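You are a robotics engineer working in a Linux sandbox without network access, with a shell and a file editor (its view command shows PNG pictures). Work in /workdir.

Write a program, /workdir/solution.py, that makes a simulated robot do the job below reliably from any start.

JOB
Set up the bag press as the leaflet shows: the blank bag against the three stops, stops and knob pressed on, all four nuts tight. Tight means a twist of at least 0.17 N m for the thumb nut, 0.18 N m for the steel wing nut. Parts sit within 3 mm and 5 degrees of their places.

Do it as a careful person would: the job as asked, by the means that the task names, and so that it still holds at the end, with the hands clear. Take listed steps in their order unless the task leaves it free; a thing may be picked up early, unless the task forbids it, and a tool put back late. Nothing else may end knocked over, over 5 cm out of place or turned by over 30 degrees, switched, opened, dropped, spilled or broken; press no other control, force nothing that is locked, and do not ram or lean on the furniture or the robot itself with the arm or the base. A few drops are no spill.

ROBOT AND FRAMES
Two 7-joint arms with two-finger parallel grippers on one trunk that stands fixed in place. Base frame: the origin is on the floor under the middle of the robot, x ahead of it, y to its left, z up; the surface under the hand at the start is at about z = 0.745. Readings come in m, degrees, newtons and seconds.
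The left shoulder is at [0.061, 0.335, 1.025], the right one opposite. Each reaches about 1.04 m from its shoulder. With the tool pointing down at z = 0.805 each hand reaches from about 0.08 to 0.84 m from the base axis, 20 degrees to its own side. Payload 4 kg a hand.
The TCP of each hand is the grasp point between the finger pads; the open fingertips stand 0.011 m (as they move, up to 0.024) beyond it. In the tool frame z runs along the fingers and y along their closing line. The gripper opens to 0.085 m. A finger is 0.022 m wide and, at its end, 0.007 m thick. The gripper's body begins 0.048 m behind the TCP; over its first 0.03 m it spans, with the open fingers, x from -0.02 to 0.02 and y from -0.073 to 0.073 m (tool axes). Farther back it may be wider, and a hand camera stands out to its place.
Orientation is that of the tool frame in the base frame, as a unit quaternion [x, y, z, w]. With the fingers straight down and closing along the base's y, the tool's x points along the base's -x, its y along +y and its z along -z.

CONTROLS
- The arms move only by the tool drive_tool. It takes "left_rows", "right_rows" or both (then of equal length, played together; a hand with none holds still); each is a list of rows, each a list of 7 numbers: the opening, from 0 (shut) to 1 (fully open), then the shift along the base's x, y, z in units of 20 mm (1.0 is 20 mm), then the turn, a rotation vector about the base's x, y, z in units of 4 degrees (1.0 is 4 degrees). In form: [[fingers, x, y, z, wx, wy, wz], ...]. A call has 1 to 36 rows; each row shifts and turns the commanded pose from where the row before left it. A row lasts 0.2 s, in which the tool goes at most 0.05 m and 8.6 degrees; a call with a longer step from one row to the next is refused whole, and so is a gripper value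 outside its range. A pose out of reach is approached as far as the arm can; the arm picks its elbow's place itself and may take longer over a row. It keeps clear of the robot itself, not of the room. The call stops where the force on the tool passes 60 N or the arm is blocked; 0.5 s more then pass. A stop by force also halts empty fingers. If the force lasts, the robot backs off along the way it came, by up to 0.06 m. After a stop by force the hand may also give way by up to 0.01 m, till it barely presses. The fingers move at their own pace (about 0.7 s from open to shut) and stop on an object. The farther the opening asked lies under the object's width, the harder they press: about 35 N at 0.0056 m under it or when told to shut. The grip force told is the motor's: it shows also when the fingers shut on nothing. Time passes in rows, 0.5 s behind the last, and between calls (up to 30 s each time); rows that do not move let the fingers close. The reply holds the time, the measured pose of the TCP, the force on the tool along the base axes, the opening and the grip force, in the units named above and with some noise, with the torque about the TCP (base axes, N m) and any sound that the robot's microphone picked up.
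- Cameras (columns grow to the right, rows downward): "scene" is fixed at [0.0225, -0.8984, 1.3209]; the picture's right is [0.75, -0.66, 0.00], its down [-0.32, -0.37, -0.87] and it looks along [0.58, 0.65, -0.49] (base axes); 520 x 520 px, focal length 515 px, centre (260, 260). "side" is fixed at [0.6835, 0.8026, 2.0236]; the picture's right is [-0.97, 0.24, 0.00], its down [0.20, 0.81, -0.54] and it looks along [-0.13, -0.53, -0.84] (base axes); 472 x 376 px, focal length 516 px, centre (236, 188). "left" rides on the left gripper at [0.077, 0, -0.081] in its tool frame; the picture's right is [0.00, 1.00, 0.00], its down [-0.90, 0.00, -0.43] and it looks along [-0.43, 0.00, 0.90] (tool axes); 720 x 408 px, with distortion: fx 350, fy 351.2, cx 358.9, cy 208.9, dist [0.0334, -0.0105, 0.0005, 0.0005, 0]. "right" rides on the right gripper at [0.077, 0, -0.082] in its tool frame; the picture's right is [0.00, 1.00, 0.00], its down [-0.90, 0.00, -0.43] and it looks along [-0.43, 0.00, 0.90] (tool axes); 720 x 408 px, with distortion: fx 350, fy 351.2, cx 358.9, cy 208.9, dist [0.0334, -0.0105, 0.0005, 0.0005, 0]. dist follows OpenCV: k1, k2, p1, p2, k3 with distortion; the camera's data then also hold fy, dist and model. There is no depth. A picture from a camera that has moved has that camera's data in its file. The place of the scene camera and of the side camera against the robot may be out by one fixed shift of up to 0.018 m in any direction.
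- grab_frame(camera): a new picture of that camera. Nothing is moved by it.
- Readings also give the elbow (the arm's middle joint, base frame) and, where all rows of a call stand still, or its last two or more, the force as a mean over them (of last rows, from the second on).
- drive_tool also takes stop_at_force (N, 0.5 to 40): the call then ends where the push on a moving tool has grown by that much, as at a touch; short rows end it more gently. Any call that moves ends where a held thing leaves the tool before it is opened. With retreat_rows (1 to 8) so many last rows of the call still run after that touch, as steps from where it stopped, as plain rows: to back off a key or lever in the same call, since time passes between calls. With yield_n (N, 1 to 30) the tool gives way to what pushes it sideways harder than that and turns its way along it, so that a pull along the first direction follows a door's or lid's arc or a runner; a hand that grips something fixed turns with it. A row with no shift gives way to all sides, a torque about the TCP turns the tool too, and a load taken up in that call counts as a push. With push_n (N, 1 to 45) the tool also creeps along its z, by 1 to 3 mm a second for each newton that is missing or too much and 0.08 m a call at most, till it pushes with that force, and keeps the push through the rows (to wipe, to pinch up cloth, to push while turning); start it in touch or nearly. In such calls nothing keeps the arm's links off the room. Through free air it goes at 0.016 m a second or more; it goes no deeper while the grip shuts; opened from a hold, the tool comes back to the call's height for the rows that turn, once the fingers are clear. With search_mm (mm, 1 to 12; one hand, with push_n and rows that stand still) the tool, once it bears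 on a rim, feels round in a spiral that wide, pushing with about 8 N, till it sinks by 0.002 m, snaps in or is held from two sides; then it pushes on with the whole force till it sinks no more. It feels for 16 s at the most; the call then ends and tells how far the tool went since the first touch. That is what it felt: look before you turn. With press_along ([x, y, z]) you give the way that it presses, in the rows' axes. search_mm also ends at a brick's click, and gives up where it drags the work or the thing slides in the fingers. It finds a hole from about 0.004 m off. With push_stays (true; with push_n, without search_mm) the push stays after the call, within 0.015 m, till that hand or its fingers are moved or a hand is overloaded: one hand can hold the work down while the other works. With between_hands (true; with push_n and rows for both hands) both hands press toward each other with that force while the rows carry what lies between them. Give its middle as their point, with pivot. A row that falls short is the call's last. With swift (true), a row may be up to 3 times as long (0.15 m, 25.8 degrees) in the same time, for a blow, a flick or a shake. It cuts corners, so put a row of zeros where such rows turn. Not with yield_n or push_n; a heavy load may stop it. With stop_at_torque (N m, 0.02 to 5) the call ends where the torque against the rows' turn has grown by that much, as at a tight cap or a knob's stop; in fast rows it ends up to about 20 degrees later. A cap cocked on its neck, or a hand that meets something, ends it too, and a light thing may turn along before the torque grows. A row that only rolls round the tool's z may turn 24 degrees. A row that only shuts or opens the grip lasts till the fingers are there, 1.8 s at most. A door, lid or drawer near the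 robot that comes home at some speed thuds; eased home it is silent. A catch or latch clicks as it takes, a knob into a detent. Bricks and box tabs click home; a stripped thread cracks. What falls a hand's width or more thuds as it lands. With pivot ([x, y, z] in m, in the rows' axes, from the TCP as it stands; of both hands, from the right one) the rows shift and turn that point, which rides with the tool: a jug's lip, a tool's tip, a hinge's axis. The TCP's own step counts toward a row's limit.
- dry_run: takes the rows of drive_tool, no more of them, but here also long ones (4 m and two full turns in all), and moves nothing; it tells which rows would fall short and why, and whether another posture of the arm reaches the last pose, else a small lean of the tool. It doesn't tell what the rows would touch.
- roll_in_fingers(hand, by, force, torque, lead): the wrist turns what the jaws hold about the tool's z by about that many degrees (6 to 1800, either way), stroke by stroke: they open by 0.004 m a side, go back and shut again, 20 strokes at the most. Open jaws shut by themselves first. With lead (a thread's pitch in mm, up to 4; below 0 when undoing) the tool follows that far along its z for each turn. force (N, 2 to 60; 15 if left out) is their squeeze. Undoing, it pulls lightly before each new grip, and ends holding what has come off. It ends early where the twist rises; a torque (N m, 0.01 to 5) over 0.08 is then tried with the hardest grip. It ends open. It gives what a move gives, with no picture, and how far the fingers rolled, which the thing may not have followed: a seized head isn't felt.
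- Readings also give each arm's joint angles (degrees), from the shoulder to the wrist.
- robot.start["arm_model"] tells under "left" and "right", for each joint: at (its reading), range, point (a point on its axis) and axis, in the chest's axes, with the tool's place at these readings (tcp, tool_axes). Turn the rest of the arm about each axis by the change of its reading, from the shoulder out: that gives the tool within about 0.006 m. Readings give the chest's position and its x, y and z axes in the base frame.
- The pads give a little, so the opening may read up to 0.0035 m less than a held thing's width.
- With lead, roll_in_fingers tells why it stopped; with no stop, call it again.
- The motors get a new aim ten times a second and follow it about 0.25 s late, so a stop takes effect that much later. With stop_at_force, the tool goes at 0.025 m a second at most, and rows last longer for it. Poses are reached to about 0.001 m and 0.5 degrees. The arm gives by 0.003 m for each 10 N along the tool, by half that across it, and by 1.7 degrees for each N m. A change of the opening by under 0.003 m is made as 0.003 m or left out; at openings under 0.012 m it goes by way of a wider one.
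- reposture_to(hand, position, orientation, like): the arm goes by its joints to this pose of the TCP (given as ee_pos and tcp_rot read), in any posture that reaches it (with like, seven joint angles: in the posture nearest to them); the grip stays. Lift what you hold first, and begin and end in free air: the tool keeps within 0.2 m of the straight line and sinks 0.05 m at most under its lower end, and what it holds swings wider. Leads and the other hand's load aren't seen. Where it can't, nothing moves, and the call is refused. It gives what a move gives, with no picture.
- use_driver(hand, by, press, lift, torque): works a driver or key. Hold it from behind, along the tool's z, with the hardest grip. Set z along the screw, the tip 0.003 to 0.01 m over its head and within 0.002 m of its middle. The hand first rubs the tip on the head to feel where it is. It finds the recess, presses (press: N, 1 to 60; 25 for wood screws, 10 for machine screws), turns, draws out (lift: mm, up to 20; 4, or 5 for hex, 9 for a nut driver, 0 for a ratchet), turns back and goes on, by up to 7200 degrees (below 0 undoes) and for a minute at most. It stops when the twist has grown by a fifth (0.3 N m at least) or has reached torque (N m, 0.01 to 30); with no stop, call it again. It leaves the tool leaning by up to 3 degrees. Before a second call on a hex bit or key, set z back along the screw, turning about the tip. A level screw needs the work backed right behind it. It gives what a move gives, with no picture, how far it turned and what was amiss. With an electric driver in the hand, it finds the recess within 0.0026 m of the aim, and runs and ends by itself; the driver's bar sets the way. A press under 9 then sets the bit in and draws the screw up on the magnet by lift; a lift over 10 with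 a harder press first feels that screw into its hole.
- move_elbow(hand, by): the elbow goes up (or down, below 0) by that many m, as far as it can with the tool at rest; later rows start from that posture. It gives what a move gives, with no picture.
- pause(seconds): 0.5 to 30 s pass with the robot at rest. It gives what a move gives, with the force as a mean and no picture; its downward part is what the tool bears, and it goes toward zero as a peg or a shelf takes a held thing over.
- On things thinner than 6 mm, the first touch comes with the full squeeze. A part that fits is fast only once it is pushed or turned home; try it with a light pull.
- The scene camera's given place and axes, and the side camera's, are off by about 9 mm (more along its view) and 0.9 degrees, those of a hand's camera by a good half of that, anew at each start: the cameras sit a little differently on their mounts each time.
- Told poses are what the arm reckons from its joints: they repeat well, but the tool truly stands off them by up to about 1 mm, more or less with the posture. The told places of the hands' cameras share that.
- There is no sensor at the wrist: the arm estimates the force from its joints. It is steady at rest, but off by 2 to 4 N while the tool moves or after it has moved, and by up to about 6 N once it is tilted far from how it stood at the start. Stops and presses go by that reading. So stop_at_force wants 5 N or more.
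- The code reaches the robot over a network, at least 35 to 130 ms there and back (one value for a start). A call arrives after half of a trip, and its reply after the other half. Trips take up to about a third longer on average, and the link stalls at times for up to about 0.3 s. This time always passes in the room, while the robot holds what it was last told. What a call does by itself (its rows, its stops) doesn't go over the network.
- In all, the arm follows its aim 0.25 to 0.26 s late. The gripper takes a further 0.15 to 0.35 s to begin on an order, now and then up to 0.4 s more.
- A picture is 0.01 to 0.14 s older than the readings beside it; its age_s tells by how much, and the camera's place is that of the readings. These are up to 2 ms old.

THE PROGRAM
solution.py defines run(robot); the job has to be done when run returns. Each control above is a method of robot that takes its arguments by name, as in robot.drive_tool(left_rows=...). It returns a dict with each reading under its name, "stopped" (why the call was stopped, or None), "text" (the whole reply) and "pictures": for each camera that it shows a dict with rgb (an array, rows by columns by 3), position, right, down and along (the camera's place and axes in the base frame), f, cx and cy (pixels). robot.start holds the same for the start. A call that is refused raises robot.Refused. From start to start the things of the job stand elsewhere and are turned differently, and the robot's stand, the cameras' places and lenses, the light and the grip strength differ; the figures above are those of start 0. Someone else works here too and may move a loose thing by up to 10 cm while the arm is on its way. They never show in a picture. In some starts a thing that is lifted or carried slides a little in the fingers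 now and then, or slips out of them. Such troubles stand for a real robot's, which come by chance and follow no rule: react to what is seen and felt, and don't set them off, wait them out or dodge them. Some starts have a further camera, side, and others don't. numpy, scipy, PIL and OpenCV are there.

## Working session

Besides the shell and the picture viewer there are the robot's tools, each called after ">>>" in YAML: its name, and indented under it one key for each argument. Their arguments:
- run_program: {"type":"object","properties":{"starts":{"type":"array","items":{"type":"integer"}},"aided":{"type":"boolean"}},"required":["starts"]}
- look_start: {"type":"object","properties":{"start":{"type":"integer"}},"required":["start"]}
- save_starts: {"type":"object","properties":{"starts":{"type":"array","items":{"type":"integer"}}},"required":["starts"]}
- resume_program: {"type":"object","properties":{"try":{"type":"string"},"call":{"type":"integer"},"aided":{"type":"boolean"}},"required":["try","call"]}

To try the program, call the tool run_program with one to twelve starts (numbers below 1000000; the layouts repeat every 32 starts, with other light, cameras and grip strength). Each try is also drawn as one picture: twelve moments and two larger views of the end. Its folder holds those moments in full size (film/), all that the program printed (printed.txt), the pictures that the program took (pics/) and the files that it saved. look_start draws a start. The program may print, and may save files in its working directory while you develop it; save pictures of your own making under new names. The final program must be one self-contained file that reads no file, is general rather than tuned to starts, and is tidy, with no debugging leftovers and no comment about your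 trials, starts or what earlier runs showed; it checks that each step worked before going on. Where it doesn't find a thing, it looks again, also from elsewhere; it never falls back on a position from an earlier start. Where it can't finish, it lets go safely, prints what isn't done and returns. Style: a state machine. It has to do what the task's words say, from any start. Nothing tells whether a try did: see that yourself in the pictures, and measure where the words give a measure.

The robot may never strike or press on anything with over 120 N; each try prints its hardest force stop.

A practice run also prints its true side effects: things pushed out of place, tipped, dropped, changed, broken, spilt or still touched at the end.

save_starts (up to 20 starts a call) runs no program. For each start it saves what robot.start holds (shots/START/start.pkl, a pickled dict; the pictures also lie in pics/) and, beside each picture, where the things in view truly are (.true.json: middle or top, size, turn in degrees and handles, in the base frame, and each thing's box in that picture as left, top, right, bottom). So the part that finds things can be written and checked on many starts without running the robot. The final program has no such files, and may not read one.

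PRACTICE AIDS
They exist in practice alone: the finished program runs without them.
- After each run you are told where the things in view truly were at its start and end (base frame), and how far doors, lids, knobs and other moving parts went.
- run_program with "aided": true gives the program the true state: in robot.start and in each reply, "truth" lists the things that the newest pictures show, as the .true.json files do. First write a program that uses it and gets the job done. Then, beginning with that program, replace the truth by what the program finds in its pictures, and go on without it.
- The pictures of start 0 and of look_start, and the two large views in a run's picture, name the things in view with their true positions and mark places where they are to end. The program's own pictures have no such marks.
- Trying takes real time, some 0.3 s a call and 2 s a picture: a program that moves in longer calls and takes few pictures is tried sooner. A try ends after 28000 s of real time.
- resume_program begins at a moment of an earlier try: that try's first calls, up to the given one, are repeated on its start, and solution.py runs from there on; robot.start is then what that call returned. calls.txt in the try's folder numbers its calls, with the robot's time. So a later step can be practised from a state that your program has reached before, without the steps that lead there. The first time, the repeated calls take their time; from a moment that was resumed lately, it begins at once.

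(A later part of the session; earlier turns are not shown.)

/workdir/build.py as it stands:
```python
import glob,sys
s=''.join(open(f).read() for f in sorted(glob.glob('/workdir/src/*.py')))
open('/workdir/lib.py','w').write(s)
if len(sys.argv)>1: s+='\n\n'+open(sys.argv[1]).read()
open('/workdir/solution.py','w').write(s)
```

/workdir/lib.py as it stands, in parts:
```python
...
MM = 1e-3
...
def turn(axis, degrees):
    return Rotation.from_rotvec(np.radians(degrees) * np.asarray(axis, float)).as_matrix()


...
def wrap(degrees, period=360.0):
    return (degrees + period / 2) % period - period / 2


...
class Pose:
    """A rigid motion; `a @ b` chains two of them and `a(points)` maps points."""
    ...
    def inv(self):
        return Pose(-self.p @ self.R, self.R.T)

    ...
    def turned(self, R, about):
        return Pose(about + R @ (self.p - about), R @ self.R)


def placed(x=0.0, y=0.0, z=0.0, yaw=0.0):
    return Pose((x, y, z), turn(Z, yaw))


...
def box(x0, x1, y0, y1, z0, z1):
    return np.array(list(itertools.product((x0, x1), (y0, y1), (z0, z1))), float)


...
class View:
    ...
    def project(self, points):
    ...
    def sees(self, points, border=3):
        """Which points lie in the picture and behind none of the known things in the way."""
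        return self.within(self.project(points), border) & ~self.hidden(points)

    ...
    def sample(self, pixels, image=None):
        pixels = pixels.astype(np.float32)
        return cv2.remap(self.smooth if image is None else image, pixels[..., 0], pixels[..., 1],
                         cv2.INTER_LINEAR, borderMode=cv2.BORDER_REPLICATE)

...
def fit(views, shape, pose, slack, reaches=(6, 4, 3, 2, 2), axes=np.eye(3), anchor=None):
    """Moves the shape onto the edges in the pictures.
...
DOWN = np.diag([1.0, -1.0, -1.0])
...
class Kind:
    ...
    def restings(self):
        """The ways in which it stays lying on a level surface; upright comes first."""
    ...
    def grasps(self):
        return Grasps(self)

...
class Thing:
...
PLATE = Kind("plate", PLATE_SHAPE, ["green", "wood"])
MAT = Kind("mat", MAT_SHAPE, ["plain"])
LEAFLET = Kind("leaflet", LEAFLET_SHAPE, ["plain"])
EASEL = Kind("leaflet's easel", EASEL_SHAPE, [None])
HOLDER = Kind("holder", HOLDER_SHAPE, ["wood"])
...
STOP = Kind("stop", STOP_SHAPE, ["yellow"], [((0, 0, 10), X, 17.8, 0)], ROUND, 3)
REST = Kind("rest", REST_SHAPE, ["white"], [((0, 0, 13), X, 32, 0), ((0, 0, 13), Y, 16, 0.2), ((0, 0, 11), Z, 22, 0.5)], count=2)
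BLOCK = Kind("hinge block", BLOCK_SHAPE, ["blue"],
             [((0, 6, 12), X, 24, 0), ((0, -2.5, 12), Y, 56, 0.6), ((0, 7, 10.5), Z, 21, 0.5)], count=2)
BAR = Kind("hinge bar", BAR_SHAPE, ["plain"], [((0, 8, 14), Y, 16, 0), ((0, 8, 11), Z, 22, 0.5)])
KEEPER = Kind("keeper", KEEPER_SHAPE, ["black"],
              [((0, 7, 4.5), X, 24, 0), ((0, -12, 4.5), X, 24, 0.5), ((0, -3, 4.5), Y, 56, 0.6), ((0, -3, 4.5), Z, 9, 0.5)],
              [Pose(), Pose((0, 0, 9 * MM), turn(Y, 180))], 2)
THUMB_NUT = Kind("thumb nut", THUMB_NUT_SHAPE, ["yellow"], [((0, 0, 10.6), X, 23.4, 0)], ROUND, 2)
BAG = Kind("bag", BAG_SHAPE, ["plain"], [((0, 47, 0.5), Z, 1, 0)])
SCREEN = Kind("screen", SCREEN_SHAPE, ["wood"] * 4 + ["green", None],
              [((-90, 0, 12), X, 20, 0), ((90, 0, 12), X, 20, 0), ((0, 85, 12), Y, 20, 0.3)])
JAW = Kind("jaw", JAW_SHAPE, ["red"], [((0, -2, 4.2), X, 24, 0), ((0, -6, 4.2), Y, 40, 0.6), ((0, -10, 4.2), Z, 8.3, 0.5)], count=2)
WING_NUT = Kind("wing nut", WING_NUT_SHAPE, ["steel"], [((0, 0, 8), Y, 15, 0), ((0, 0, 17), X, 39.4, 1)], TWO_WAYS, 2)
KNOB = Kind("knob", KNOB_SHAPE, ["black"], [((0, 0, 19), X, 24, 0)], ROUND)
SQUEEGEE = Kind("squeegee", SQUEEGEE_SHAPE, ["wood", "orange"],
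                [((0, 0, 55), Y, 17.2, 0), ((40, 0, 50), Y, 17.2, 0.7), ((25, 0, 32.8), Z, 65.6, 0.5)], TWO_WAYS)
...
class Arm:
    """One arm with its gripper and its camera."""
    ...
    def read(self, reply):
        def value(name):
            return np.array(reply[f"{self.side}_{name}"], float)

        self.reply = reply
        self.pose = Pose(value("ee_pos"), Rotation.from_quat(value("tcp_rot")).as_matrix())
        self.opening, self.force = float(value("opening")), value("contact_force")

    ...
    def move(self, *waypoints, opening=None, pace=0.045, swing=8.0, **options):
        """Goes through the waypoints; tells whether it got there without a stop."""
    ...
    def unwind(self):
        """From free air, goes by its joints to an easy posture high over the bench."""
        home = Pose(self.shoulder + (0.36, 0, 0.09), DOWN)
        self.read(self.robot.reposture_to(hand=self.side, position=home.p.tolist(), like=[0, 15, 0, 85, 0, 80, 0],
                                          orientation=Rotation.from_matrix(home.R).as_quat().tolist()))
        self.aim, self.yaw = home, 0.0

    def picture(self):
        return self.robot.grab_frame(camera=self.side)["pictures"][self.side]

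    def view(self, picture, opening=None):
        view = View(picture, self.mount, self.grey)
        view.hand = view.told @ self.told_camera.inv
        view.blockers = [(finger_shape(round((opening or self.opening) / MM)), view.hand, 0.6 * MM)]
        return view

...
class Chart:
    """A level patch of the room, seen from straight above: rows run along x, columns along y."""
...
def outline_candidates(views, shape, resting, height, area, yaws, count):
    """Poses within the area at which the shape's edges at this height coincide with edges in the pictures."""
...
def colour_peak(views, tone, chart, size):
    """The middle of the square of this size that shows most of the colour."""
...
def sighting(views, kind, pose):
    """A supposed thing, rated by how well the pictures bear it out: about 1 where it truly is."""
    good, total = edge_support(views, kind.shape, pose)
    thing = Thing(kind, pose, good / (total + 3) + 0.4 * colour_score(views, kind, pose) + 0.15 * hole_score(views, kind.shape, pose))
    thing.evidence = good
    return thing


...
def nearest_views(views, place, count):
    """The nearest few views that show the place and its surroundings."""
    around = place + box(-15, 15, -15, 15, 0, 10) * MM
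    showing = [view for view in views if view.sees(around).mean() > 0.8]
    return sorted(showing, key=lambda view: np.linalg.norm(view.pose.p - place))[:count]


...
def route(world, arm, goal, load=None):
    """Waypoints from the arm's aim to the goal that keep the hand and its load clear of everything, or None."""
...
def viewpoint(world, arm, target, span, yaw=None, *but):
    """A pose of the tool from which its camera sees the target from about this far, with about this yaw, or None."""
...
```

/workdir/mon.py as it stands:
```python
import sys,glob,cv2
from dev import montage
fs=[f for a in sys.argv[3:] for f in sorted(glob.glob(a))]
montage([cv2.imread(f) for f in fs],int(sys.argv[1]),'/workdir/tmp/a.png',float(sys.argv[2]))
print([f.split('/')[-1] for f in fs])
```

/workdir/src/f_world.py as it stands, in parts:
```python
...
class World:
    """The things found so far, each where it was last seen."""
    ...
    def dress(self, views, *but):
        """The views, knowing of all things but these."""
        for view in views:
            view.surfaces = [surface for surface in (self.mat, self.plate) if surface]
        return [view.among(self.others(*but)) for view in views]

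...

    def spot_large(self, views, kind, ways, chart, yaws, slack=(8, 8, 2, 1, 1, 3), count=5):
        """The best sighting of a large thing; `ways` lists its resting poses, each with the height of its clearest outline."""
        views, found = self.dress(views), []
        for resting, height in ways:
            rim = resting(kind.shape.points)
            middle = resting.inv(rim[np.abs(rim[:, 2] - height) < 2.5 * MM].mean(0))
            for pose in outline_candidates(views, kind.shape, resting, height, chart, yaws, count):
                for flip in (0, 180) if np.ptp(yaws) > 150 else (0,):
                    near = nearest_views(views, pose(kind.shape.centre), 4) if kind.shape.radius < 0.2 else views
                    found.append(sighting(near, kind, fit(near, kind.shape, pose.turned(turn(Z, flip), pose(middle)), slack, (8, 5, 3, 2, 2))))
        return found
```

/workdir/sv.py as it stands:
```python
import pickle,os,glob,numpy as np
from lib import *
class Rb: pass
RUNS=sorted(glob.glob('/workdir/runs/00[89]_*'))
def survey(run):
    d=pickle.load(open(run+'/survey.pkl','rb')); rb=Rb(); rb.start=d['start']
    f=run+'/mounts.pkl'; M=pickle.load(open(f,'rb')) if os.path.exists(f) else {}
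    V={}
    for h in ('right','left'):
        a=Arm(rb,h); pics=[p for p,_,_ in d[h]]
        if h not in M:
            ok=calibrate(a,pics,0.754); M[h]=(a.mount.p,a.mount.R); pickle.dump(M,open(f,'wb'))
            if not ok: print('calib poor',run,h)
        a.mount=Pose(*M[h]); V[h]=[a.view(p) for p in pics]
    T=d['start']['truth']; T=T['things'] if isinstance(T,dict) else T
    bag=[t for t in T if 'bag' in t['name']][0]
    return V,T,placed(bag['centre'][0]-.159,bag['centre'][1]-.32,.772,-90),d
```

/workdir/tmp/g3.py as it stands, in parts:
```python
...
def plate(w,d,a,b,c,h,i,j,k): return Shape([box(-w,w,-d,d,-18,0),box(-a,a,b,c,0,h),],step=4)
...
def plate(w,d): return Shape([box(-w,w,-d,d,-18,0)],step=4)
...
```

View /workdir/tmp/a.png

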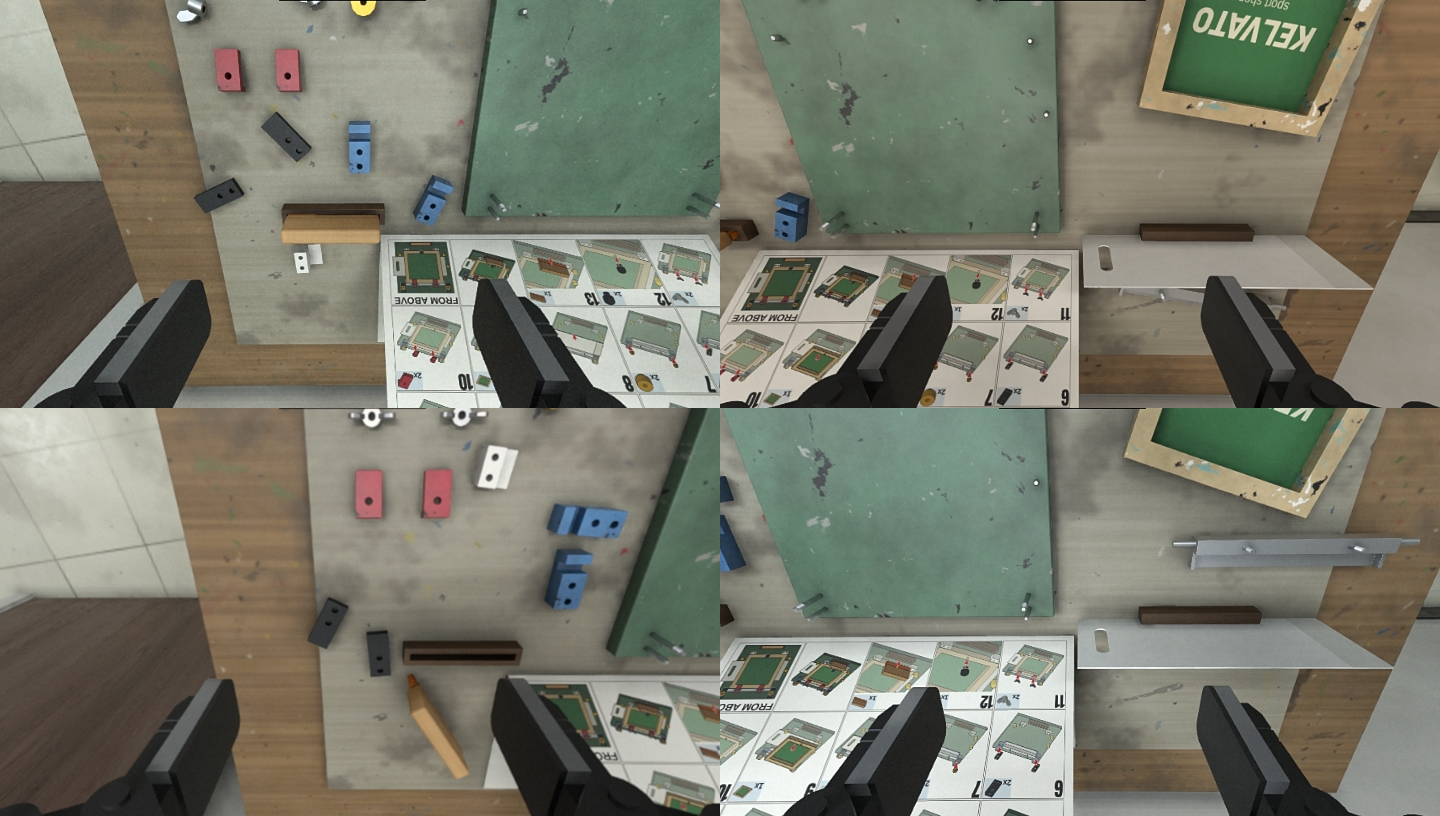

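```bash
cd /workdir && python3 - <<'EOF'
s=open('src/f_world.py').read()
old=s[s.index('    def spot_large'):]
new='''    def spot_large(self, views, kind, restings, area, yaws, count=4):
        """Sightings of a large thing that rests in one of these ways within the area."""
        views, found = self.dress(views), []
        for resting in restings:
            points = resting(kind.shape.points)
            lengths = [np.sum(np.abs(points[:, 2] - z) < 2 * MM) for z in points[:, 2]]
            height = points[np.array(lengths) > 0.5 * max(lengths), 2].max()
            middle = resting.inv(points[np.abs(points[:, 2] - height) < 2 * MM].mean(0))
            for pose in outline_candidates(views, kind.shape, resting, height, area, yaws, count):
                near = views if kind.shape.radius > 0.2 else nearest_views(views, pose(middle), 4)
                for flip in (0, 180) if np.ptp(yaws) > 150 and len(kind.same) == 1 else (0,):
                    start = pose.turned(turn(Z, flip), pose(middle))
                    found.append(sighting(near, kind, fit(near, kind.shape, start, (8, 8, 2, 1, 1, 3), (8, 5, 3, 2, 2))))
        return found
'''
s=s.replace(old,new); open('src/f_world.py','w').write(s)
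EOF
python3 build.py; rm runs/00[89]_*/mounts.pkl; cat > tmp/l2.py <<'EOF'
from sv import *
import time,sys
for k in (BAR,SCREEN,SQUEEGEE,STOP,REST,BLOCK,KEEPER,THUMB_NUT,JAW,WING_NUT,KNOB): print(k.name,[np.round(-r.R[2],2).tolist() for r in k.restings],len(k.grasps.p))
best=lambda f:max(f,key=lambda t:t.rating)
for run in RUNS:
    V,T,P,d=survey(run); t=time.time()
    for h in V:
        mat=P@placed(.0004,.0972,-.018)
        spots=mat(np.c_[np.random.default_rng(0).uniform(-1,1,(500,2))*(.46,.28),np.zeros(500)])
        cols=np.vstack([v.sample(v.project(spots[v.sees(spots)])[None])[0] for v in V[h] if v.sees(spots).any()])
        for v in V[h]: v.grey=np.median(cols/cols.mean(1,keepdims=True),0)
    A=V['left']+V['right']
    w=World(); w.plate=Thing(PLATE,P); w.mat=Thing(MAT,mat)
    def area(x0,x1,y0,y1,cell=3): c=P(box(x0,x1,y0,y1,0,0)*MM); return Chart(c.min(0),c.max(0),.754,cell*MM)
    r=lambda t:f'{t.kind.name[-6:]} {np.round((P.inv@t.pose).p*1e3).astype(int).tolist()} {(P.inv@t.pose).yaw:.0f}/{t.pose.tilt:.0f} {t.rating:.2f}'
    out=[]
    l=best(w.spot_large(A,LEAFLET,[Pose()],area(-200,200,150,300),range(-104,-75,2))); w.things.append(Thing(EASEL,l.pose)); out.append(r(l))
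    for k,rs,ar,yaws in ((BAG,[Pose((0,0,.0608),turn(X,93))],area(-450,-200,50,260,2),range(-104,-75,2)),(SCREEN,SCREEN.restings[:1],area(-560,560,-210,380),range(0,180,2)),(BAR,BAR.restings[:1],area(-560,560,-210,380,2),range(0,180,2)),(SQUEEGEE,SQUEEGEE.restings,area(150,590,-210,380,2),range(0,180,4)),(HOLDER,[Pose()],area(150,590,-210,380,2),range(0,180,4))):
        f=w.spot_large(A,k,rs,ar,yaws); f=sorted(f,key=lambda t:-t.rating); x=f[0]; w.things.append(x)
        tr=[q for q in T if {BAG:'paper bag',SCREEN:'printing screen',BAR:'hinge bar',SQUEEGEE:'squeegee',HOLDER:'xx'}[k] in q['name']]
        e=f" e{np.linalg.norm(x.place-tr[0]['centre'])*1e3:.0f}mm/{wrap(x.pose.yaw-tr[0]['yaw']):.0f}" if tr else ''
        out.append(r(x)+f'({f[1].rating:.2f})'+e)
    print(run[-2:],round(time.time()-t),' | '.join(out),flush=True)
EOF
./py tmp/l2.py
```

```text
hinge bar [[-0.0, -0.0, -1.0], [-0.0, -1.0, -0.0], [0.0, 1.0, -0.0], [-0.0, -0.77, 0.64]] 518
screen [[-0.0, -0.0, -1.0], [-1.0, -0.0, -0.0], [-0.0, -1.0, -0.0], [0.0, 1.0, -0.0], [1.0, -0.0, -0.0], [0.0, 0.05, 1.0]] 978
squeegee [[-0.0, -0.0, -1.0], [-0.0, -1.0, -0.0], [-1.0, -0.0, 0.03], [0.0, -0.0, 1.0]] 1066
stop [[-0.0, -0.0, -1.0], [-1.0, -0.0, -0.0], [0.0, -0.0, 1.0]] 720
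rest [[-0.0, -0.0, -1.0], [-1.0, -0.0, -0.0], [-0.0, -1.0, -0.0], [1.0, -0.0, -0.0], [0.0, 0.75, 0.67], [0.0, -0.0, 1.0]] 1694
hinge block [[-0.0, -0.0, -1.0], [-1.0, -0.0, -0.0], [-0.0, -1.0, -0.0], [0.0, 1.0, -0.0], [1.0, -0.0, -0.0], [0.0, -0.0, 1.0]] 1754
keeper [[-0.0, -0.0, -1.0], [-1.0, -0.0, -0.0], [-0.0, -1.0, -0.0], [0.0, 1.0, -0.0]] 2348
thumb nut [[-0.0, -0.0, -1.0], [-0.67, -0.0, -0.74], [-1.0, -0.0, -0.0], [0.0, -0.0, 1.0]] 720
jaw [[-0.0, -0.23, -0.97], [-1.0, -0.0, -0.0], [-0.0, -1.0, -0.0], [0.0, 1.0, -0.0], [1.0, -0.0, -0.0], [0.0, -0.0, 1.0]] 1880
wing nut [[-0.0, -0.0, -1.0], [-0.77, -0.0, -0.63], [-0.75, -0.2, -0.63], [0.75, -0.2, -0.63], [-0.26, -0.97, -0.0], [-0.26, 0.97, -0.0], [-0.0, -1.0, -0.0], [-0.0, -0.89, 0.46], [-0.88, -0.0, 0.48], [0.0, -0.0, 1.0]] 1440
knob [[-0.0, -0.0, -1.0], [-0.94, -0.0, -0.33], [-1.0, -0.0, -0.0], [0.0, -0.0, 1.0]] 720
34 15 eaflet [83, 181, -13] -1/1 0.75 | bag [-321, 159, 44] -0/93 0.96(0.59) e2mm/-0 | screen [-328, -74, -19] 145/0 0.95(0.72) e2mm/180 | ge bar [-313, 95, -18] -0/1 1.06(0.88) e1mm/-0 | ueegee [377, 133, -18] -177/1 0.94(0.79) e1mm/180 | holder [272, -201, -19] -0/3 0.54(0.53)
36 17 eaflet [-10, 266, -19] -0/2 0.60 | bag [-320, 159, 44] 0/93 1.02(0.53) e1mm/0 | screen [-347, -82, -19] 170/0 0.99(0.76) e1mm/179 | ge bar [90, -198, -18] 0/4 0.74(0.62) e626mm/-168 | ueegee [309, 155, -19] -180/2 0.86(0.59) e4mm/-180 | holder [251, -201, -22] 2/2 0.43(0.41)
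32 17 eaflet [-132, 204, -18] 0/0 0.56 | bag [-322, 159, 44] 0/93 1.01(0.67) e2mm/0 | screen [-402, -73, -19] -172/0 0.93(0.73) e1mm/0 | ge bar [-313, 95, -19] 0/1 1.04(0.88) e2mm/0 | ueegee [476, 116, -14] 121/90 0.87(0.74) e2mm/178 | holder [310, 154, -18] 180/1 1.15(1.13)
39 15 eaflet [-187, 187, -20] -0/1 0.73 | bag [-320, 159, 44] -0/93 1.01(0.68) e1mm/-0 | screen [-332, -80, -19] 172/0 0.84(0.65) e1mm/180 | ge bar [-314, 95, -18] 0/1 1.09(0.94) e2mm/0 | ueegee [312, 154, -17] 180/3 0.84(0.71) e1mm/180 | holder [192, 183, -19] -7/1 0.33(0.31)
42 15 eaflet [108, 255, -17] -1/1 0.54 | bag [-319, 158, 44] -0/93 0.95(0.69) e2mm/-0 | screen [-358, -85, -19] -100/0 0.95(0.75) e2mm/-180 | ge bar [-203, -6, -18] -86/1 1.07(0.99) e1mm/0 | ueegee [464, 121, -18] 147/2 0.93(0.47) e0mm/-1 | holder [312, 151, -17] -180/0 0.89(0.88)
46 17 eaflet [-186, 170, -23] -2/2 0.65 | bag [-320, 157, 43] -0/93 1.03(0.67) e2mm/-0 | screen [-330, -76, -20] 91/0 0.99(0.74) e3mm/0 | ge bar [-313, 93, -19] -0/1 1.05(0.94) e3mm/-0 | ueegee [311, 152, -18] 180/1 0.87(0.70) e2mm/180 | holder [176, -203, -17] 180/3 0.69(0.67)
47 15 eaflet [-120, 151, -15] 1/2 0.62 | bag [-320, 161, 42] 0/93 1.02(0.54) e2mm/0 | screen [-313, -49, -20] -180/0 0.96(0.69) e2mm/-180 | ge bar [-41, -150, -19] 0/1 0.66(0.65) e505mm/174 | ueegee [411, 191, -20] -162/2 0.92(0.34) e4mm/180 | holder [308, 153, -19] -180/0 1.18(1.17)
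51 16 eaflet [86, 230, -16] -0/0 0.61 | bag [-317, 158, 45] -0/93 1.01(0.70) e4mm/-0 | screen [-311, -51, -18] -180/1 0.82(0.59) e1mm/-180 | ge bar [-312, 94, -18] 0/2 1.01(0.88) e2mm/0 | ueegee [439, 170, -19] 157/2 0.87(0.42) e2mm/-0 | holder [311, 151, -16] -180/0 1.11(1.09)
53 17 eaflet [-54, 150, -17] 14/0 0.49 | bag [-321, 159, 44] -0/93 1.05(0.89) e1mm/-0 | screen [-344, -81, -20] 163/0 0.82(0.64) e1mm/180 | ge bar [-409, 75, -19] -180/0 0.95(0.70) e2mm/0 | ueegee [334, 234, -19] 121/0 0.91(0.80) e1mm/0 | holder [311, 153, -19] -180/1 1.22(1.20)
55 17 eaflet [-64, 150, -19] 14/0 0.54 | bag [-322, 160, 44] -0/93 0.98(0.77) e2mm/-0 | screen [-312, -50, -18] -180/1 0.86(0.62) e1mm/-180 | ge bar [180, -173, -16] 180/5 0.65(0.61) e560mm/180 | ueegee [355, 236, -23] -97/0 1.04(0.45) e5mm/-0 | holder [311, 151, -18] 180/0 1.19(1.18)
57 18 eaflet [-59, 183, -17] -0/1 0.73 | bag [-318, 158, 42] 0/93 0.96(0.68) e3mm/0 | screen [-322, -75, -20] -97/0 0.81(0.68) e2mm/180 | ge bar [-363, 92, -20] -8/0 0.99(0.83) e3mm/-0 | ueegee [301, 228, -21] -98/1 1.06(0.91) e3mm/0 | holder [310, 153, -19] -180/0 1.02(1.02)
59 14 eaflet [158, 208, -17] 1/1 0.58 | bag [-319, 159, 43] 0/93 0.94(0.76) e1mm/0 | screen [-311, -50, -20] -180/0 0.95(0.68) e2mm/-180 | ge bar [-311, 96, -20] 0/0 1.09(0.95) e2mm/0 | ueegee [379, -207, -18] -180/1 0.85(0.84) e367mm/-180 | holder [311, 136, -13] -180/1 0.58(0.57)
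62 14 eaflet [-59, 149, -20] 14/0 0.52 | bag [-321, 159, 44] -0/93 0.96(0.87) e1mm/-0 | screen [-298, -72, -19] 119/1 0.75(0.66) e1mm/180 | ge bar [270, 131, -19] -0/1 0.55(0.54) e583mm/-0 | ueegee [310, 154, -19] -179/2 1.09(0.76) e4mm/-179 | holder [407, -202, -18] -178/0 0.53(0.50)
63 14 eaflet [-44, 149, -18] 14/1 0.57 | bag [-320, 158, 42] -0/91 1.06(0.96) e2mm/-0 | screen [-352, -62, -19] -91/0 0.93(0.71) e1mm/180 | ge bar [40, -147, -18] -0/3 0.67(0.66) e425mm/-4 | ueegee [480, -96, -17] 102/89 0.86(0.60) e4mm/-180 | holder [309, 153, -19] -180/1 1.14(1.12)
```

```bash
cd /workdir && cat > exp/tour.py <<'EOF'
TOURS = {"left": [(-330, -60, -90), (-330, 90, 0), (-330, -70, 0), (-330, 230, 90), (-330, -40, 90), (-110, 30, 45), (-60, 230, 150)],
         "right": [(360, -80, -90), (380, 200, -90), (380, 210, 0), (380, 30, 0), (380, -120, 0), (360, -50, 90), (20, 0, -45), (150, 230, -150)]}
def run(robot):
    arms=[Arm(robot,s) for s in ('left','right')]; w=World()
    pics={a:[(robot.start['pictures'][a.side])] for a in arms}
    for a in arms:
        a.unwind(); pics[a].append(a.picture())
    V=[a.view(p) for a in arms for p in pics[a]]
    for v in V:
        c=v.smooth[v.open_area>0][::50]+6; v.grey=np.median(c/c.mean(1,keepdims=True),0)
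    c=colour_peak(V,'green',Chart((.1,-.6),(1.1,.6),.772,6*MM),.29)
    w.plate=max(w.spot_large(V,PLATE,[Pose((0,0,.018))],Chart(c-.05,c+.05,.754,3*MM),range(-110,-69,2),count=3),key=lambda t:t.rating)
    P=placed(*w.plate.pose.p[:2],.772,w.plate.pose.yaw); w.plate.pose=P
    w.mat=Thing(MAT,P@placed(0,.097,-.018)); w.things=[Thing(EASEL,P@placed(.04,.183,-.018))]
    out=[]
    for a in arms:
        for x,y,yaw in TOURS[a.side]:
            pose=viewpoint(w,a,P((x*MM,y*MM,-.018 if abs(yaw)<100 else .06)),.28,yaw)
            way=pose and route(w,a,pose)
            if not way: out.append(f'NO{x},{y}'); continue
            if not a.move(*way): out.append(f'MISS{x},{y}')
            pics[a].append(a.picture())
        a.move(Pose((.35,.55*a.outward[1],1.05),DOWN))
    import pickle
    pickle.dump({'start':robot.start,'pics':{a.side:pics[a] for a in arms},'opening':{a.side:a.opening for a in arms}},open('tour.pkl','wb'))
    print(np.round(P.p,3),out,a.reply['t'])
EOF
python3 - <<'EOF'
s=open('/workdir/src/f_world.py').read()
print(s[s.index('    def spot_large'):][:300])
EOF
python3 build.py exp/tour.py
```

```text
    def spot_large(self, views, kind, restings, area, yaws, count=4):
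        """Sightings of a large thing that rests in one of these ways within the area."""
        views, found = self.dress(views), []
        for resting in restings:
            points = resting(kind.shape.points)
            le
```

>>> run_program:
  starts: [68,74,79,85,87,94,95,64]

```text
start 68: the program ran to its end; ended at 75 s after 36 calls; force stops 0; side effects: none; picture: runs/018_start68/film.png
truly, at the start (base frame, m): screen rest middle [0.662, -0.425, 0.765], turned 3.0 degrees; screen rest middle [0.26, -0.208, 0.765], turned 101.0 degrees; hinge block middle [0.578, -0.267, 0.764], turned -112.0 degrees; hinge block middle [0.51, -0.357, 0.764], turned -90.0 degrees; hinge bar middle [0.704, 0.254, 0.776], turned 78.0 degrees; hinge keeper middle [0.573, -0.532, 0.758], turned 25.0 degrees; hinge keeper middle [0.5, -0.441, 0.758], turned -48.0 degrees; flat paper bag middle [0.604, 0.24, 0.815], turned -90.0 degrees; small printing screen middle [0.363, 0.268, 0.768], turned -99.0 degrees; clamp jaw middle [0.429, -0.432, 0.759], turned -90.0 degrees; clamp jaw middle [0.429, -0.494, 0.759], turned -90.0 degrees; small squeegee middle [0.597, -0.39, 0.789], turned -90.0 degrees; register stop middle [0.308, -0.278, 0.763], turned 39.0 degrees; register stop middle [0.31, -0.357, 0.763], turned -90.0 degrees; register stop middle [0.241, -0.404, 0.754], turned 87.0 degrees; thumb nut middle [0.352, -0.309, 0.762], turned -34.0 degrees
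truly, at the end (base frame, m): screen rest middle [0.662, -0.425, 0.765], turned 3.0 degrees; screen rest middle [0.26, -0.208, 0.765], turned 101.0 degrees; hinge block middle [0.578, -0.267, 0.764], turned -112.0 degrees; hinge block middle [0.51, -0.357, 0.764], turned -90.0 degrees; hinge bar middle [0.704, 0.254, 0.776], turned 78.0 degrees; hinge keeper middle [0.573, -0.532, 0.758], turned 25.0 degrees; hinge keeper middle [0.5, -0.441, 0.758], turned -48.0 degrees; flat paper bag middle [0.604, 0.24, 0.815], turned -90.0 degrees; small printing screen middle [0.363, 0.268, 0.768], turned -99.0 degrees; clamp jaw middle [0.429, -0.432, 0.759], turned -90.0 degrees; clamp jaw middle [0.429, -0.494, 0.759], turned -90.0 degrees; small squeegee middle [0.597, -0.39, 0.789], turned -90.0 degrees; register stop middle [0.308, -0.278, 0.763], turned 39.0 degrees; register stop middle [0.31, -0.357, 0.763], turned -90.0 degrees; register stop middle [0.241, -0.404, 0.754], turned 87.0 degrees; thumb nut middle [0.352, -0.309, 0.762], turned -34.0 degrees
[ 0.45  -0.082  0.772] [] 75.1

start 74: the program ran to its end; ended at 72 s after 36 calls; force stops 0; side effects: none; picture: runs/018_start74/film.png
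truly, at the start (base frame, m): screen rest middle [0.433, -0.257, 0.765], turned 160.0 degrees; screen rest middle [0.562, -0.27, 0.765], turned -14.0 degrees; hinge block middle [0.778, -0.308, 0.764], turned 24.0 degrees; hinge block middle [0.625, -0.3, 0.764], turned -135.0 degrees; hinge bar middle [0.54, 0.224, 0.776], turned -176.0 degrees; hinge keeper middle [0.677, -0.155, 0.758], turned 95.0 degrees; hinge keeper middle [0.374, -0.341, 0.758], turned 95.0 degrees; flat paper bag middle [0.704, 0.34, 0.815], turned -90.0 degrees; small printing screen middle [0.461, 0.377, 0.768], turned -10.0 degrees; clamp jaw middle [0.529, -0.332, 0.759], turned -90.0 degrees; clamp jaw middle [0.529, -0.394, 0.759], turned -90.0 degrees; small squeegee middle [0.665, -0.443, 0.787], turned 58.0 degrees; register stop middle [0.379, -0.175, 0.763], turned 24.0 degrees; register stop middle [0.386, -0.283, 0.763], turned -31.0 degrees; register stop middle [0.427, -0.327, 0.763], turned 32.0 degrees; thumb nut middle [0.457, -0.201, 0.762], turned -111.0 degrees
truly, at the end (base frame, m): screen rest middle [0.433, -0.257, 0.765], turned 160.0 degrees; screen rest middle [0.562, -0.27, 0.765], turned -14.0 degrees; hinge block middle [0.778, -0.308, 0.764], turned 24.0 degrees; hinge block middle [0.625, -0.3, 0.764], turned -135.0 degrees; hinge bar middle [0.54, 0.224, 0.776], turned -176.0 degrees; hinge keeper middle [0.677, -0.155, 0.758], turned 95.0 degrees; hinge keeper middle [0.374, -0.341, 0.758], turned 95.0 degrees; flat paper bag middle [0.704, 0.34, 0.815], turned -90.0 degrees; small printing screen middle [0.461, 0.377, 0.768], turned -10.0 degrees; clamp jaw middle [0.529, -0.332, 0.759], turned -90.0 degrees; clamp jaw middle [0.529, -0.394,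 0.759], turned -90.0 degrees; small squeegee middle [0.665, -0.443, 0.787], turned 58.0 degrees; register stop middle [0.379, -0.175, 0.763], turned 24.0 degrees; register stop middle [0.386, -0.283, 0.763], turned -31.0 degrees; register stop middle [0.427, -0.327, 0.763], turned 32.0 degrees; thumb nut middle [0.457, -0.201, 0.762], turned -111.0 degrees
[0.547 0.023 0.772] [] 71.5

start 79: the program ran to its end; ended at 72 s after 36 calls; force stops 0; side effects: none; picture: runs/018_start79/film.png
truly, at the start (base frame, m): screen rest middle [0.652, -0.207, 0.765], turned -95.0 degrees; screen rest middle [0.693, -0.427, 0.765], turned -154.0 degrees; hinge block middle [0.696, -0.279, 0.764], turned -106.0 degrees; hinge block middle [0.763, -0.456, 0.764], turned 171.0 degrees; hinge bar middle [0.88, 0.336, 0.776], turned 96.0 degrees; hinge keeper middle [0.762, -0.231, 0.758], turned -155.0 degrees; hinge keeper middle [0.525, -0.505, 0.757], turned -62.0 degrees; flat paper bag middle [0.804, 0.29, 0.815], turned -90.0 degrees; small printing screen middle [0.595, 0.282, 0.768], turned -90.0 degrees; clamp jaw middle [0.629, -0.382, 0.759], turned -90.0 degrees; clamp jaw middle [0.629, -0.444, 0.759], turned -90.0 degrees; small squeegee middle [0.833, -0.444, 0.787], turned -72.0 degrees; register stop middle [0.514, -0.227, 0.763], turned -163.0 degrees; register stop middle [0.485, -0.279, 0.763], turned 83.0 degrees; register stop middle [0.536, -0.354, 0.763], turned -179.0 degrees; thumb nut middle [0.578, -0.225, 0.762], turned -69.0 degrees
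truly, at the end (base frame, m): screen rest middle [0.652, -0.207, 0.765], turned -95.0 degrees; screen rest middle [0.693, -0.427, 0.765], turned -154.0 degrees; hinge block middle [0.696, -0.279, 0.764], turned -106.0 degrees; hinge block middle [0.763, -0.456, 0.764], turned 171.0 degrees; hinge bar middle [0.88, 0.336, 0.776], turned 96.0 degrees; hinge keeper middle [0.762, -0.231, 0.758], turned -155.0 degrees; hinge keeper middle [0.525, -0.505, 0.757], turned -62.0 degrees; flat paper bag middle [0.804, 0.29, 0.815], turned -90.0 degrees; small printing screen middle [0.595, 0.282, 0.768], turned -90.0 degrees; clamp jaw middle [0.629, -0.382, 0.759], turned -90.0 degrees; clamp jaw middle [0.629, -0.444, 0.759], turned -90.0 degrees; small squeegee middle [0.833, -0.444, 0.787], turned -72.0 degrees; register stop middle [0.514, -0.227, 0.763], turned -163.0 degrees; register stop middle [0.485, -0.279, 0.763], turned 83.0 degrees; register stop middle [0.536, -0.354, 0.763], turned -179.0 degrees; thumb nut middle [0.578, -0.225, 0.762], turned -69.0 degrees
[ 0.639 -0.023  0.772] [] 72.0

start 85: the program ran to its end; ended at 75 s after 36 calls; force stops 0; side effects: none; picture: runs/018_start85/film.png
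truly, at the start (base frame, m): screen rest middle [0.385, -0.6, 0.765], turned -120.0 degrees; screen rest middle [0.457, -0.432, 0.765], turned -8.0 degrees; hinge block middle [0.56, -0.345, 0.764], turned -90.0 degrees; hinge block middle [0.503, -0.343, 0.764], turned -5.0 degrees; hinge bar middle [0.573, 0.278, 0.776], turned 90.0 degrees; hinge keeper middle [0.612, -0.588, 0.758], turned 63.0 degrees; hinge keeper middle [0.651, -0.531, 0.758], turned -85.0 degrees; flat paper bag middle [0.654, 0.19, 0.815], turned -90.0 degrees; small printing screen middle [0.414, 0.214, 0.768], turned -107.0 degrees; clamp jaw middle [0.479, -0.482, 0.759], turned -90.0 degrees; clamp jaw middle [0.479, -0.544, 0.759], turned -90.0 degrees; small squeegee middle [0.729, -0.465, 0.787], turned 31.0 degrees; register stop middle [0.339, -0.341, 0.763], turned 107.0 degrees; register stop middle [0.34, -0.394, 0.763], turned -154.0 degrees; register stop middle [0.323, -0.458, 0.763], turned 113.0 degrees; thumb nut middle [0.378, -0.325, 0.762], turned -96.0 degrees
truly, at the end (base frame, m): screen rest middle [0.385, -0.6, 0.765], turned -120.0 degrees; screen rest middle [0.457, -0.432, 0.765], turned -8.0 degrees; hinge block middle [0.56, -0.345, 0.764], turned -90.0 degrees; hinge block middle [0.503, -0.343, 0.764], turned -5.0 degrees; hinge bar middle [0.573, 0.278, 0.776], turned 90.0 degrees; hinge keeper middle [0.612, -0.588, 0.758], turned 63.0 degrees; hinge keeper middle [0.651, -0.531, 0.758], turned -85.0 degrees; flat paper bag middle [0.654, 0.19, 0.815], turned -90.0 degrees; small printing screen middle [0.414, 0.214, 0.768], turned -107.0 degrees; clamp jaw middle [0.479, -0.482, 0.759], turned -90.0 degrees; clamp jaw middle [0.479, -0.544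, 0.759], turned -90.0 degrees; small squeegee middle [0.729, -0.465, 0.787], turned 31.0 degrees; register stop middle [0.339, -0.341, 0.763], turned 107.0 degrees; register stop middle [0.34, -0.394, 0.763], turned -154.0 degrees; register stop middle [0.323, -0.458, 0.763], turned 113.0 degrees; thumb nut middle [0.378, -0.325, 0.762], turned -96.0 degrees
[ 0.493 -0.13   0.772] [] 74.5

start 87: the program ran to its end; ended at 72 s after 36 calls; force stops 0; side effects: none; picture: runs/018_start87/film.png
truly, at the start (base frame, m): screen rest middle [0.829, -0.552, 0.765], turned 175.0 degrees; screen rest middle [0.774, -0.332, 0.765], turned -148.0 degrees; hinge block middle [0.638, -0.388, 0.764], turned 53.0 degrees; hinge block middle [0.899, -0.428, 0.764], turned 127.0 degrees; hinge bar middle [0.738, 0.182, 0.776], turned -90.0 degrees; hinge keeper middle [0.758, -0.442, 0.758], turned -176.0 degrees; hinge keeper middle [0.744, -0.562, 0.758], turned 36.0 degrees; flat paper bag middle [0.804, 0.19, 0.815], turned -90.0 degrees; small printing screen middle [0.595, 0.182, 0.768], turned -90.0 degrees; clamp jaw middle [0.629, -0.482, 0.759], turned -90.0 degrees; clamp jaw middle [0.629, -0.544, 0.759], turned -90.0 degrees; small squeegee middle [0.881, -0.484, 0.787], turned 173.0 degrees; register stop middle [0.487, -0.364, 0.763], turned -70.0 degrees; register stop middle [0.47, -0.433, 0.763], turned -15.0 degrees; register stop middle [0.471, -0.513, 0.763], turned 7.0 degrees; thumb nut middle [0.567, -0.345, 0.762], turned -90.0 degrees
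truly, at the end (base frame, m): screen rest middle [0.829, -0.552, 0.765], turned 175.0 degrees; screen rest middle [0.774, -0.332, 0.765], turned -148.0 degrees; hinge block middle [0.638, -0.388, 0.764], turned 53.0 degrees; hinge block middle [0.899, -0.428, 0.764], turned 127.0 degrees; hinge bar middle [0.738, 0.182, 0.776], turned -90.0 degrees; hinge keeper middle [0.758, -0.442, 0.758], turned -176.0 degrees; hinge keeper middle [0.744, -0.562, 0.758], turned 36.0 degrees; flat paper bag middle [0.804, 0.19, 0.815], turned -90.0 degrees; small printing screen middle [0.595, 0.182, 0.768], turned -90.0 degrees; clamp jaw middle [0.629, -0.482, 0.759], turned -90.0 degrees; clamp jaw middle [0.629, -0.544, 0.759], turned -90.0 degrees; small squeegee middle [0.881, -0.484, 0.787], turned 173.0 degrees; register stop middle [0.487, -0.364, 0.763], turned -70.0 degrees; register stop middle [0.47, -0.433, 0.763], turned -15.0 degrees; register stop middle [0.471, -0.513, 0.763], turned 7.0 degrees; thumb nut middle [0.567, -0.345, 0.762], turned -90.0 degrees
[ 0.651 -0.13   0.772] [] 71.7

start 94: the program ran to its end; ended at 74 s after 36 calls; force stops 0; side effects: none; picture: runs/018_start94/film.png
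truly, at the start (base frame, m): screen rest middle [0.483, -0.562, 0.762], turned 95.0 degrees; screen rest middle [0.424, -0.377, 0.765], turned 4.0 degrees; hinge block middle [0.51, -0.295, 0.764], turned -90.0 degrees; hinge block middle [0.666, -0.432, 0.764], turned 7.0 degrees; hinge bar middle [0.538, 0.232, 0.776], turned -90.0 degrees; hinge keeper middle [0.54, -0.351, 0.758], turned -7.0 degrees; hinge keeper middle [0.572, -0.504, 0.758], turned -38.0 degrees; flat paper bag middle [0.604, 0.24, 0.815], turned -90.0 degrees; small printing screen middle [0.374, 0.217, 0.768], turned -151.0 degrees; clamp jaw middle [0.429, -0.432, 0.759], turned -90.0 degrees; clamp jaw middle [0.429, -0.494, 0.759], turned -90.0 degrees; small squeegee middle [0.597, -0.39, 0.789], turned -90.0 degrees; register stop middle [0.272, -0.324, 0.763], turned -168.0 degrees; register stop middle [0.31, -0.357, 0.763], turned -90.0 degrees; register stop middle [0.277, -0.379, 0.763], turned -62.0 degrees; thumb nut middle [0.367, -0.295, 0.762], turned -90.0 degrees
truly, at the end (base frame, m): screen rest middle [0.483, -0.562, 0.762], turned 95.0 degrees; screen rest middle [0.424, -0.377, 0.765], turned 4.0 degrees; hinge block middle [0.51, -0.295, 0.764], turned -90.0 degrees; hinge block middle [0.666, -0.432, 0.764], turned 7.0 degrees; hinge bar middle [0.538, 0.232, 0.776], turned -90.0 degrees; hinge keeper middle [0.54, -0.351, 0.758], turned -7.0 degrees; hinge keeper middle [0.572, -0.504, 0.758], turned -38.0 degrees; flat paper bag middle [0.604, 0.24, 0.815], turned -90.0 degrees; small printing screen middle [0.374, 0.217, 0.768], turned -151.0 degrees; clamp jaw middle [0.429, -0.432, 0.759], turned -90.0 degrees; clamp jaw middle [0.429, -0.494, 0.759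], turned -90.0 degrees; small squeegee middle [0.597, -0.39, 0.789], turned -90.0 degrees; register stop middle [0.272, -0.324, 0.763], turned -168.0 degrees; register stop middle [0.31, -0.357, 0.763], turned -90.0 degrees; register stop middle [0.277, -0.379, 0.763], turned -62.0 degrees; thumb nut middle [0.367, -0.295, 0.762], turned -90.0 degrees
[ 0.442 -0.083  0.772] [] 73.7

start 95: the program ran to its end; ended at 68 s after 36 calls; force stops 0; side effects: none; picture: runs/018_start95/film.png
truly, at the start (base frame, m): screen rest middle [0.312, -0.103, 0.765], turned 104.0 degrees; screen rest middle [0.695, -0.357, 0.765], turned -149.0 degrees; hinge block middle [0.518, -0.258, 0.764], turned 175.0 degrees; hinge block middle [0.549, -0.374, 0.764], turned 151.0 degrees; hinge bar middle [0.595, 0.274, 0.776], turned -86.0 degrees; hinge keeper middle [0.541, -0.466, 0.758], turned -161.0 degrees; hinge keeper middle [0.661, -0.465, 0.758], turned 115.0 degrees; flat paper bag middle [0.654, 0.29, 0.815], turned -90.0 degrees; small printing screen middle [0.433, 0.322, 0.768], turned -1.0 degrees; clamp jaw middle [0.479, -0.382, 0.759], turned -90.0 degrees; clamp jaw middle [0.479, -0.444, 0.759], turned -90.0 degrees; small squeegee middle [0.405, -0.545, 0.754], turned -168.0 degrees; register stop middle [0.312, -0.263, 0.763], turned -78.0 degrees; register stop middle [0.339, -0.299, 0.763], turned -179.0 degrees; register stop middle [0.344, -0.385, 0.763], turned 82.0 degrees; thumb nut middle [0.417, -0.245, 0.762], turned -90.0 degrees
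truly, at the end (base frame, m): screen rest middle [0.312, -0.103, 0.765], turned 104.0 degrees; screen rest middle [0.695, -0.357, 0.765], turned -149.0 degrees; hinge block middle [0.518, -0.258, 0.764], turned 175.0 degrees; hinge block middle [0.549, -0.374, 0.764], turned 151.0 degrees; hinge bar middle [0.595, 0.274, 0.776], turned -86.0 degrees; hinge keeper middle [0.541, -0.466, 0.758], turned -161.0 degrees; hinge keeper middle [0.661, -0.465, 0.758], turned 115.0 degrees; flat paper bag middle [0.654, 0.29, 0.815], turned -90.0 degrees; small printing screen middle [0.433, 0.322, 0.768], turned -1.0 degrees; clamp jaw middle [0.479, -0.382, 0.759], turned -90.0 degrees; clamp jaw middle [0.479, -0.444, 0.759], turned -90.0 degrees; small squeegee middle [0.405, -0.545, 0.754], turned -168.0 degrees; register stop middle [0.312, -0.263, 0.763], turned -78.0 degrees; register stop middle [0.339, -0.299, 0.763], turned -179.0 degrees; register stop middle [0.344, -0.385, 0.763], turned 82.0 degrees; thumb nut middle [0.417, -0.245, 0.762], turned -90.0 degrees
[ 0.498 -0.029  0.772] [] 68.0

start 64: the program ran to its end; ended at 71 s after 36 calls; force stops 0; side effects: none; picture: runs/018_start64/film.png
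truly, at the start (base frame, m): screen rest middle [0.611, -0.254, 0.765], turned 60.0 degrees; screen rest middle [0.49, -0.466, 0.765], turned -176.0 degrees; hinge block middle [0.827, -0.33, 0.764], turned 106.0 degrees; hinge block middle [0.693, -0.301, 0.764], turned 83.0 degrees; hinge bar middle [0.688, 0.282, 0.776], turned -90.0 degrees; hinge keeper middle [0.814, -0.412, 0.758], turned 20.0 degrees; hinge keeper middle [0.66, -0.431, 0.758], turned -90.0 degrees; flat paper bag middle [0.754, 0.29, 0.815], turned -90.0 degrees; small printing screen middle [0.523, 0.371, 0.768], turned 98.0 degrees; clamp jaw middle [0.579, -0.382, 0.759], turned -90.0 degrees; clamp jaw middle [0.579, -0.444, 0.759], turned -90.0 degrees; small squeegee middle [0.729, -0.536, 0.759], turned -147.0 degrees; register stop middle [0.417, -0.273, 0.763], turned -64.0 degrees; register stop middle [0.42, -0.334, 0.763], turned 60.0 degrees; register stop middle [0.5, -0.412, 0.763], turned -141.0 degrees; thumb nut middle [0.517, -0.245, 0.762], turned -90.0 degrees
truly, at the end (base frame, m): screen rest middle [0.611, -0.254, 0.765], turned 60.0 degrees; screen rest middle [0.49, -0.466, 0.765], turned -176.0 degrees; hinge block middle [0.827, -0.33, 0.764], turned 106.0 degrees; hinge block middle [0.693, -0.301, 0.764], turned 83.0 degrees; hinge bar middle [0.688, 0.282, 0.776], turned -90.0 degrees; hinge keeper middle [0.814, -0.412, 0.758], turned 20.0 degrees; hinge keeper middle [0.66, -0.431, 0.758], turned -90.0 degrees; flat paper bag middle [0.754, 0.29, 0.815], turned -90.0 degrees; small printing screen middle [0.523, 0.371, 0.768], turned 98.0 degrees; clamp jaw middle [0.579, -0.382, 0.759], turned -90.0 degrees; clamp jaw middle [0.579, -0.444, 0.759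], turned -90.0 degrees; small squeegee middle [0.729, -0.536, 0.759], turned -147.0 degrees; register stop middle [0.417, -0.273, 0.763], turned -64.0 degrees; register stop middle [0.42, -0.334, 0.763], turned 60.0 degrees; register stop middle [0.5, -0.412, 0.763], turned -141.0 degrees; thumb nut middle [0.517, -0.245, 0.762], turned -90.0 degrees
[ 0.592 -0.019  0.772] [] 71.4
```

```bash
cd /workdir && ./py mon.py 4 0.5 'runs/018_start79/pics/*_left.png' 'runs/018_start79/pics/*_right.png'
```

```text
['000_left.png', '003_left.png', '008_left.png', '011_left.png', '013_left.png', '016_left.png', '018_left.png', '020_left.png', '023_left.png', '000_right.png', '006_right.png', '027_right.png', '030_right.png', '032_right.png', '034_right.png', '037_right.png', '039_right.png', '042_right.png', '044_right.png']
```

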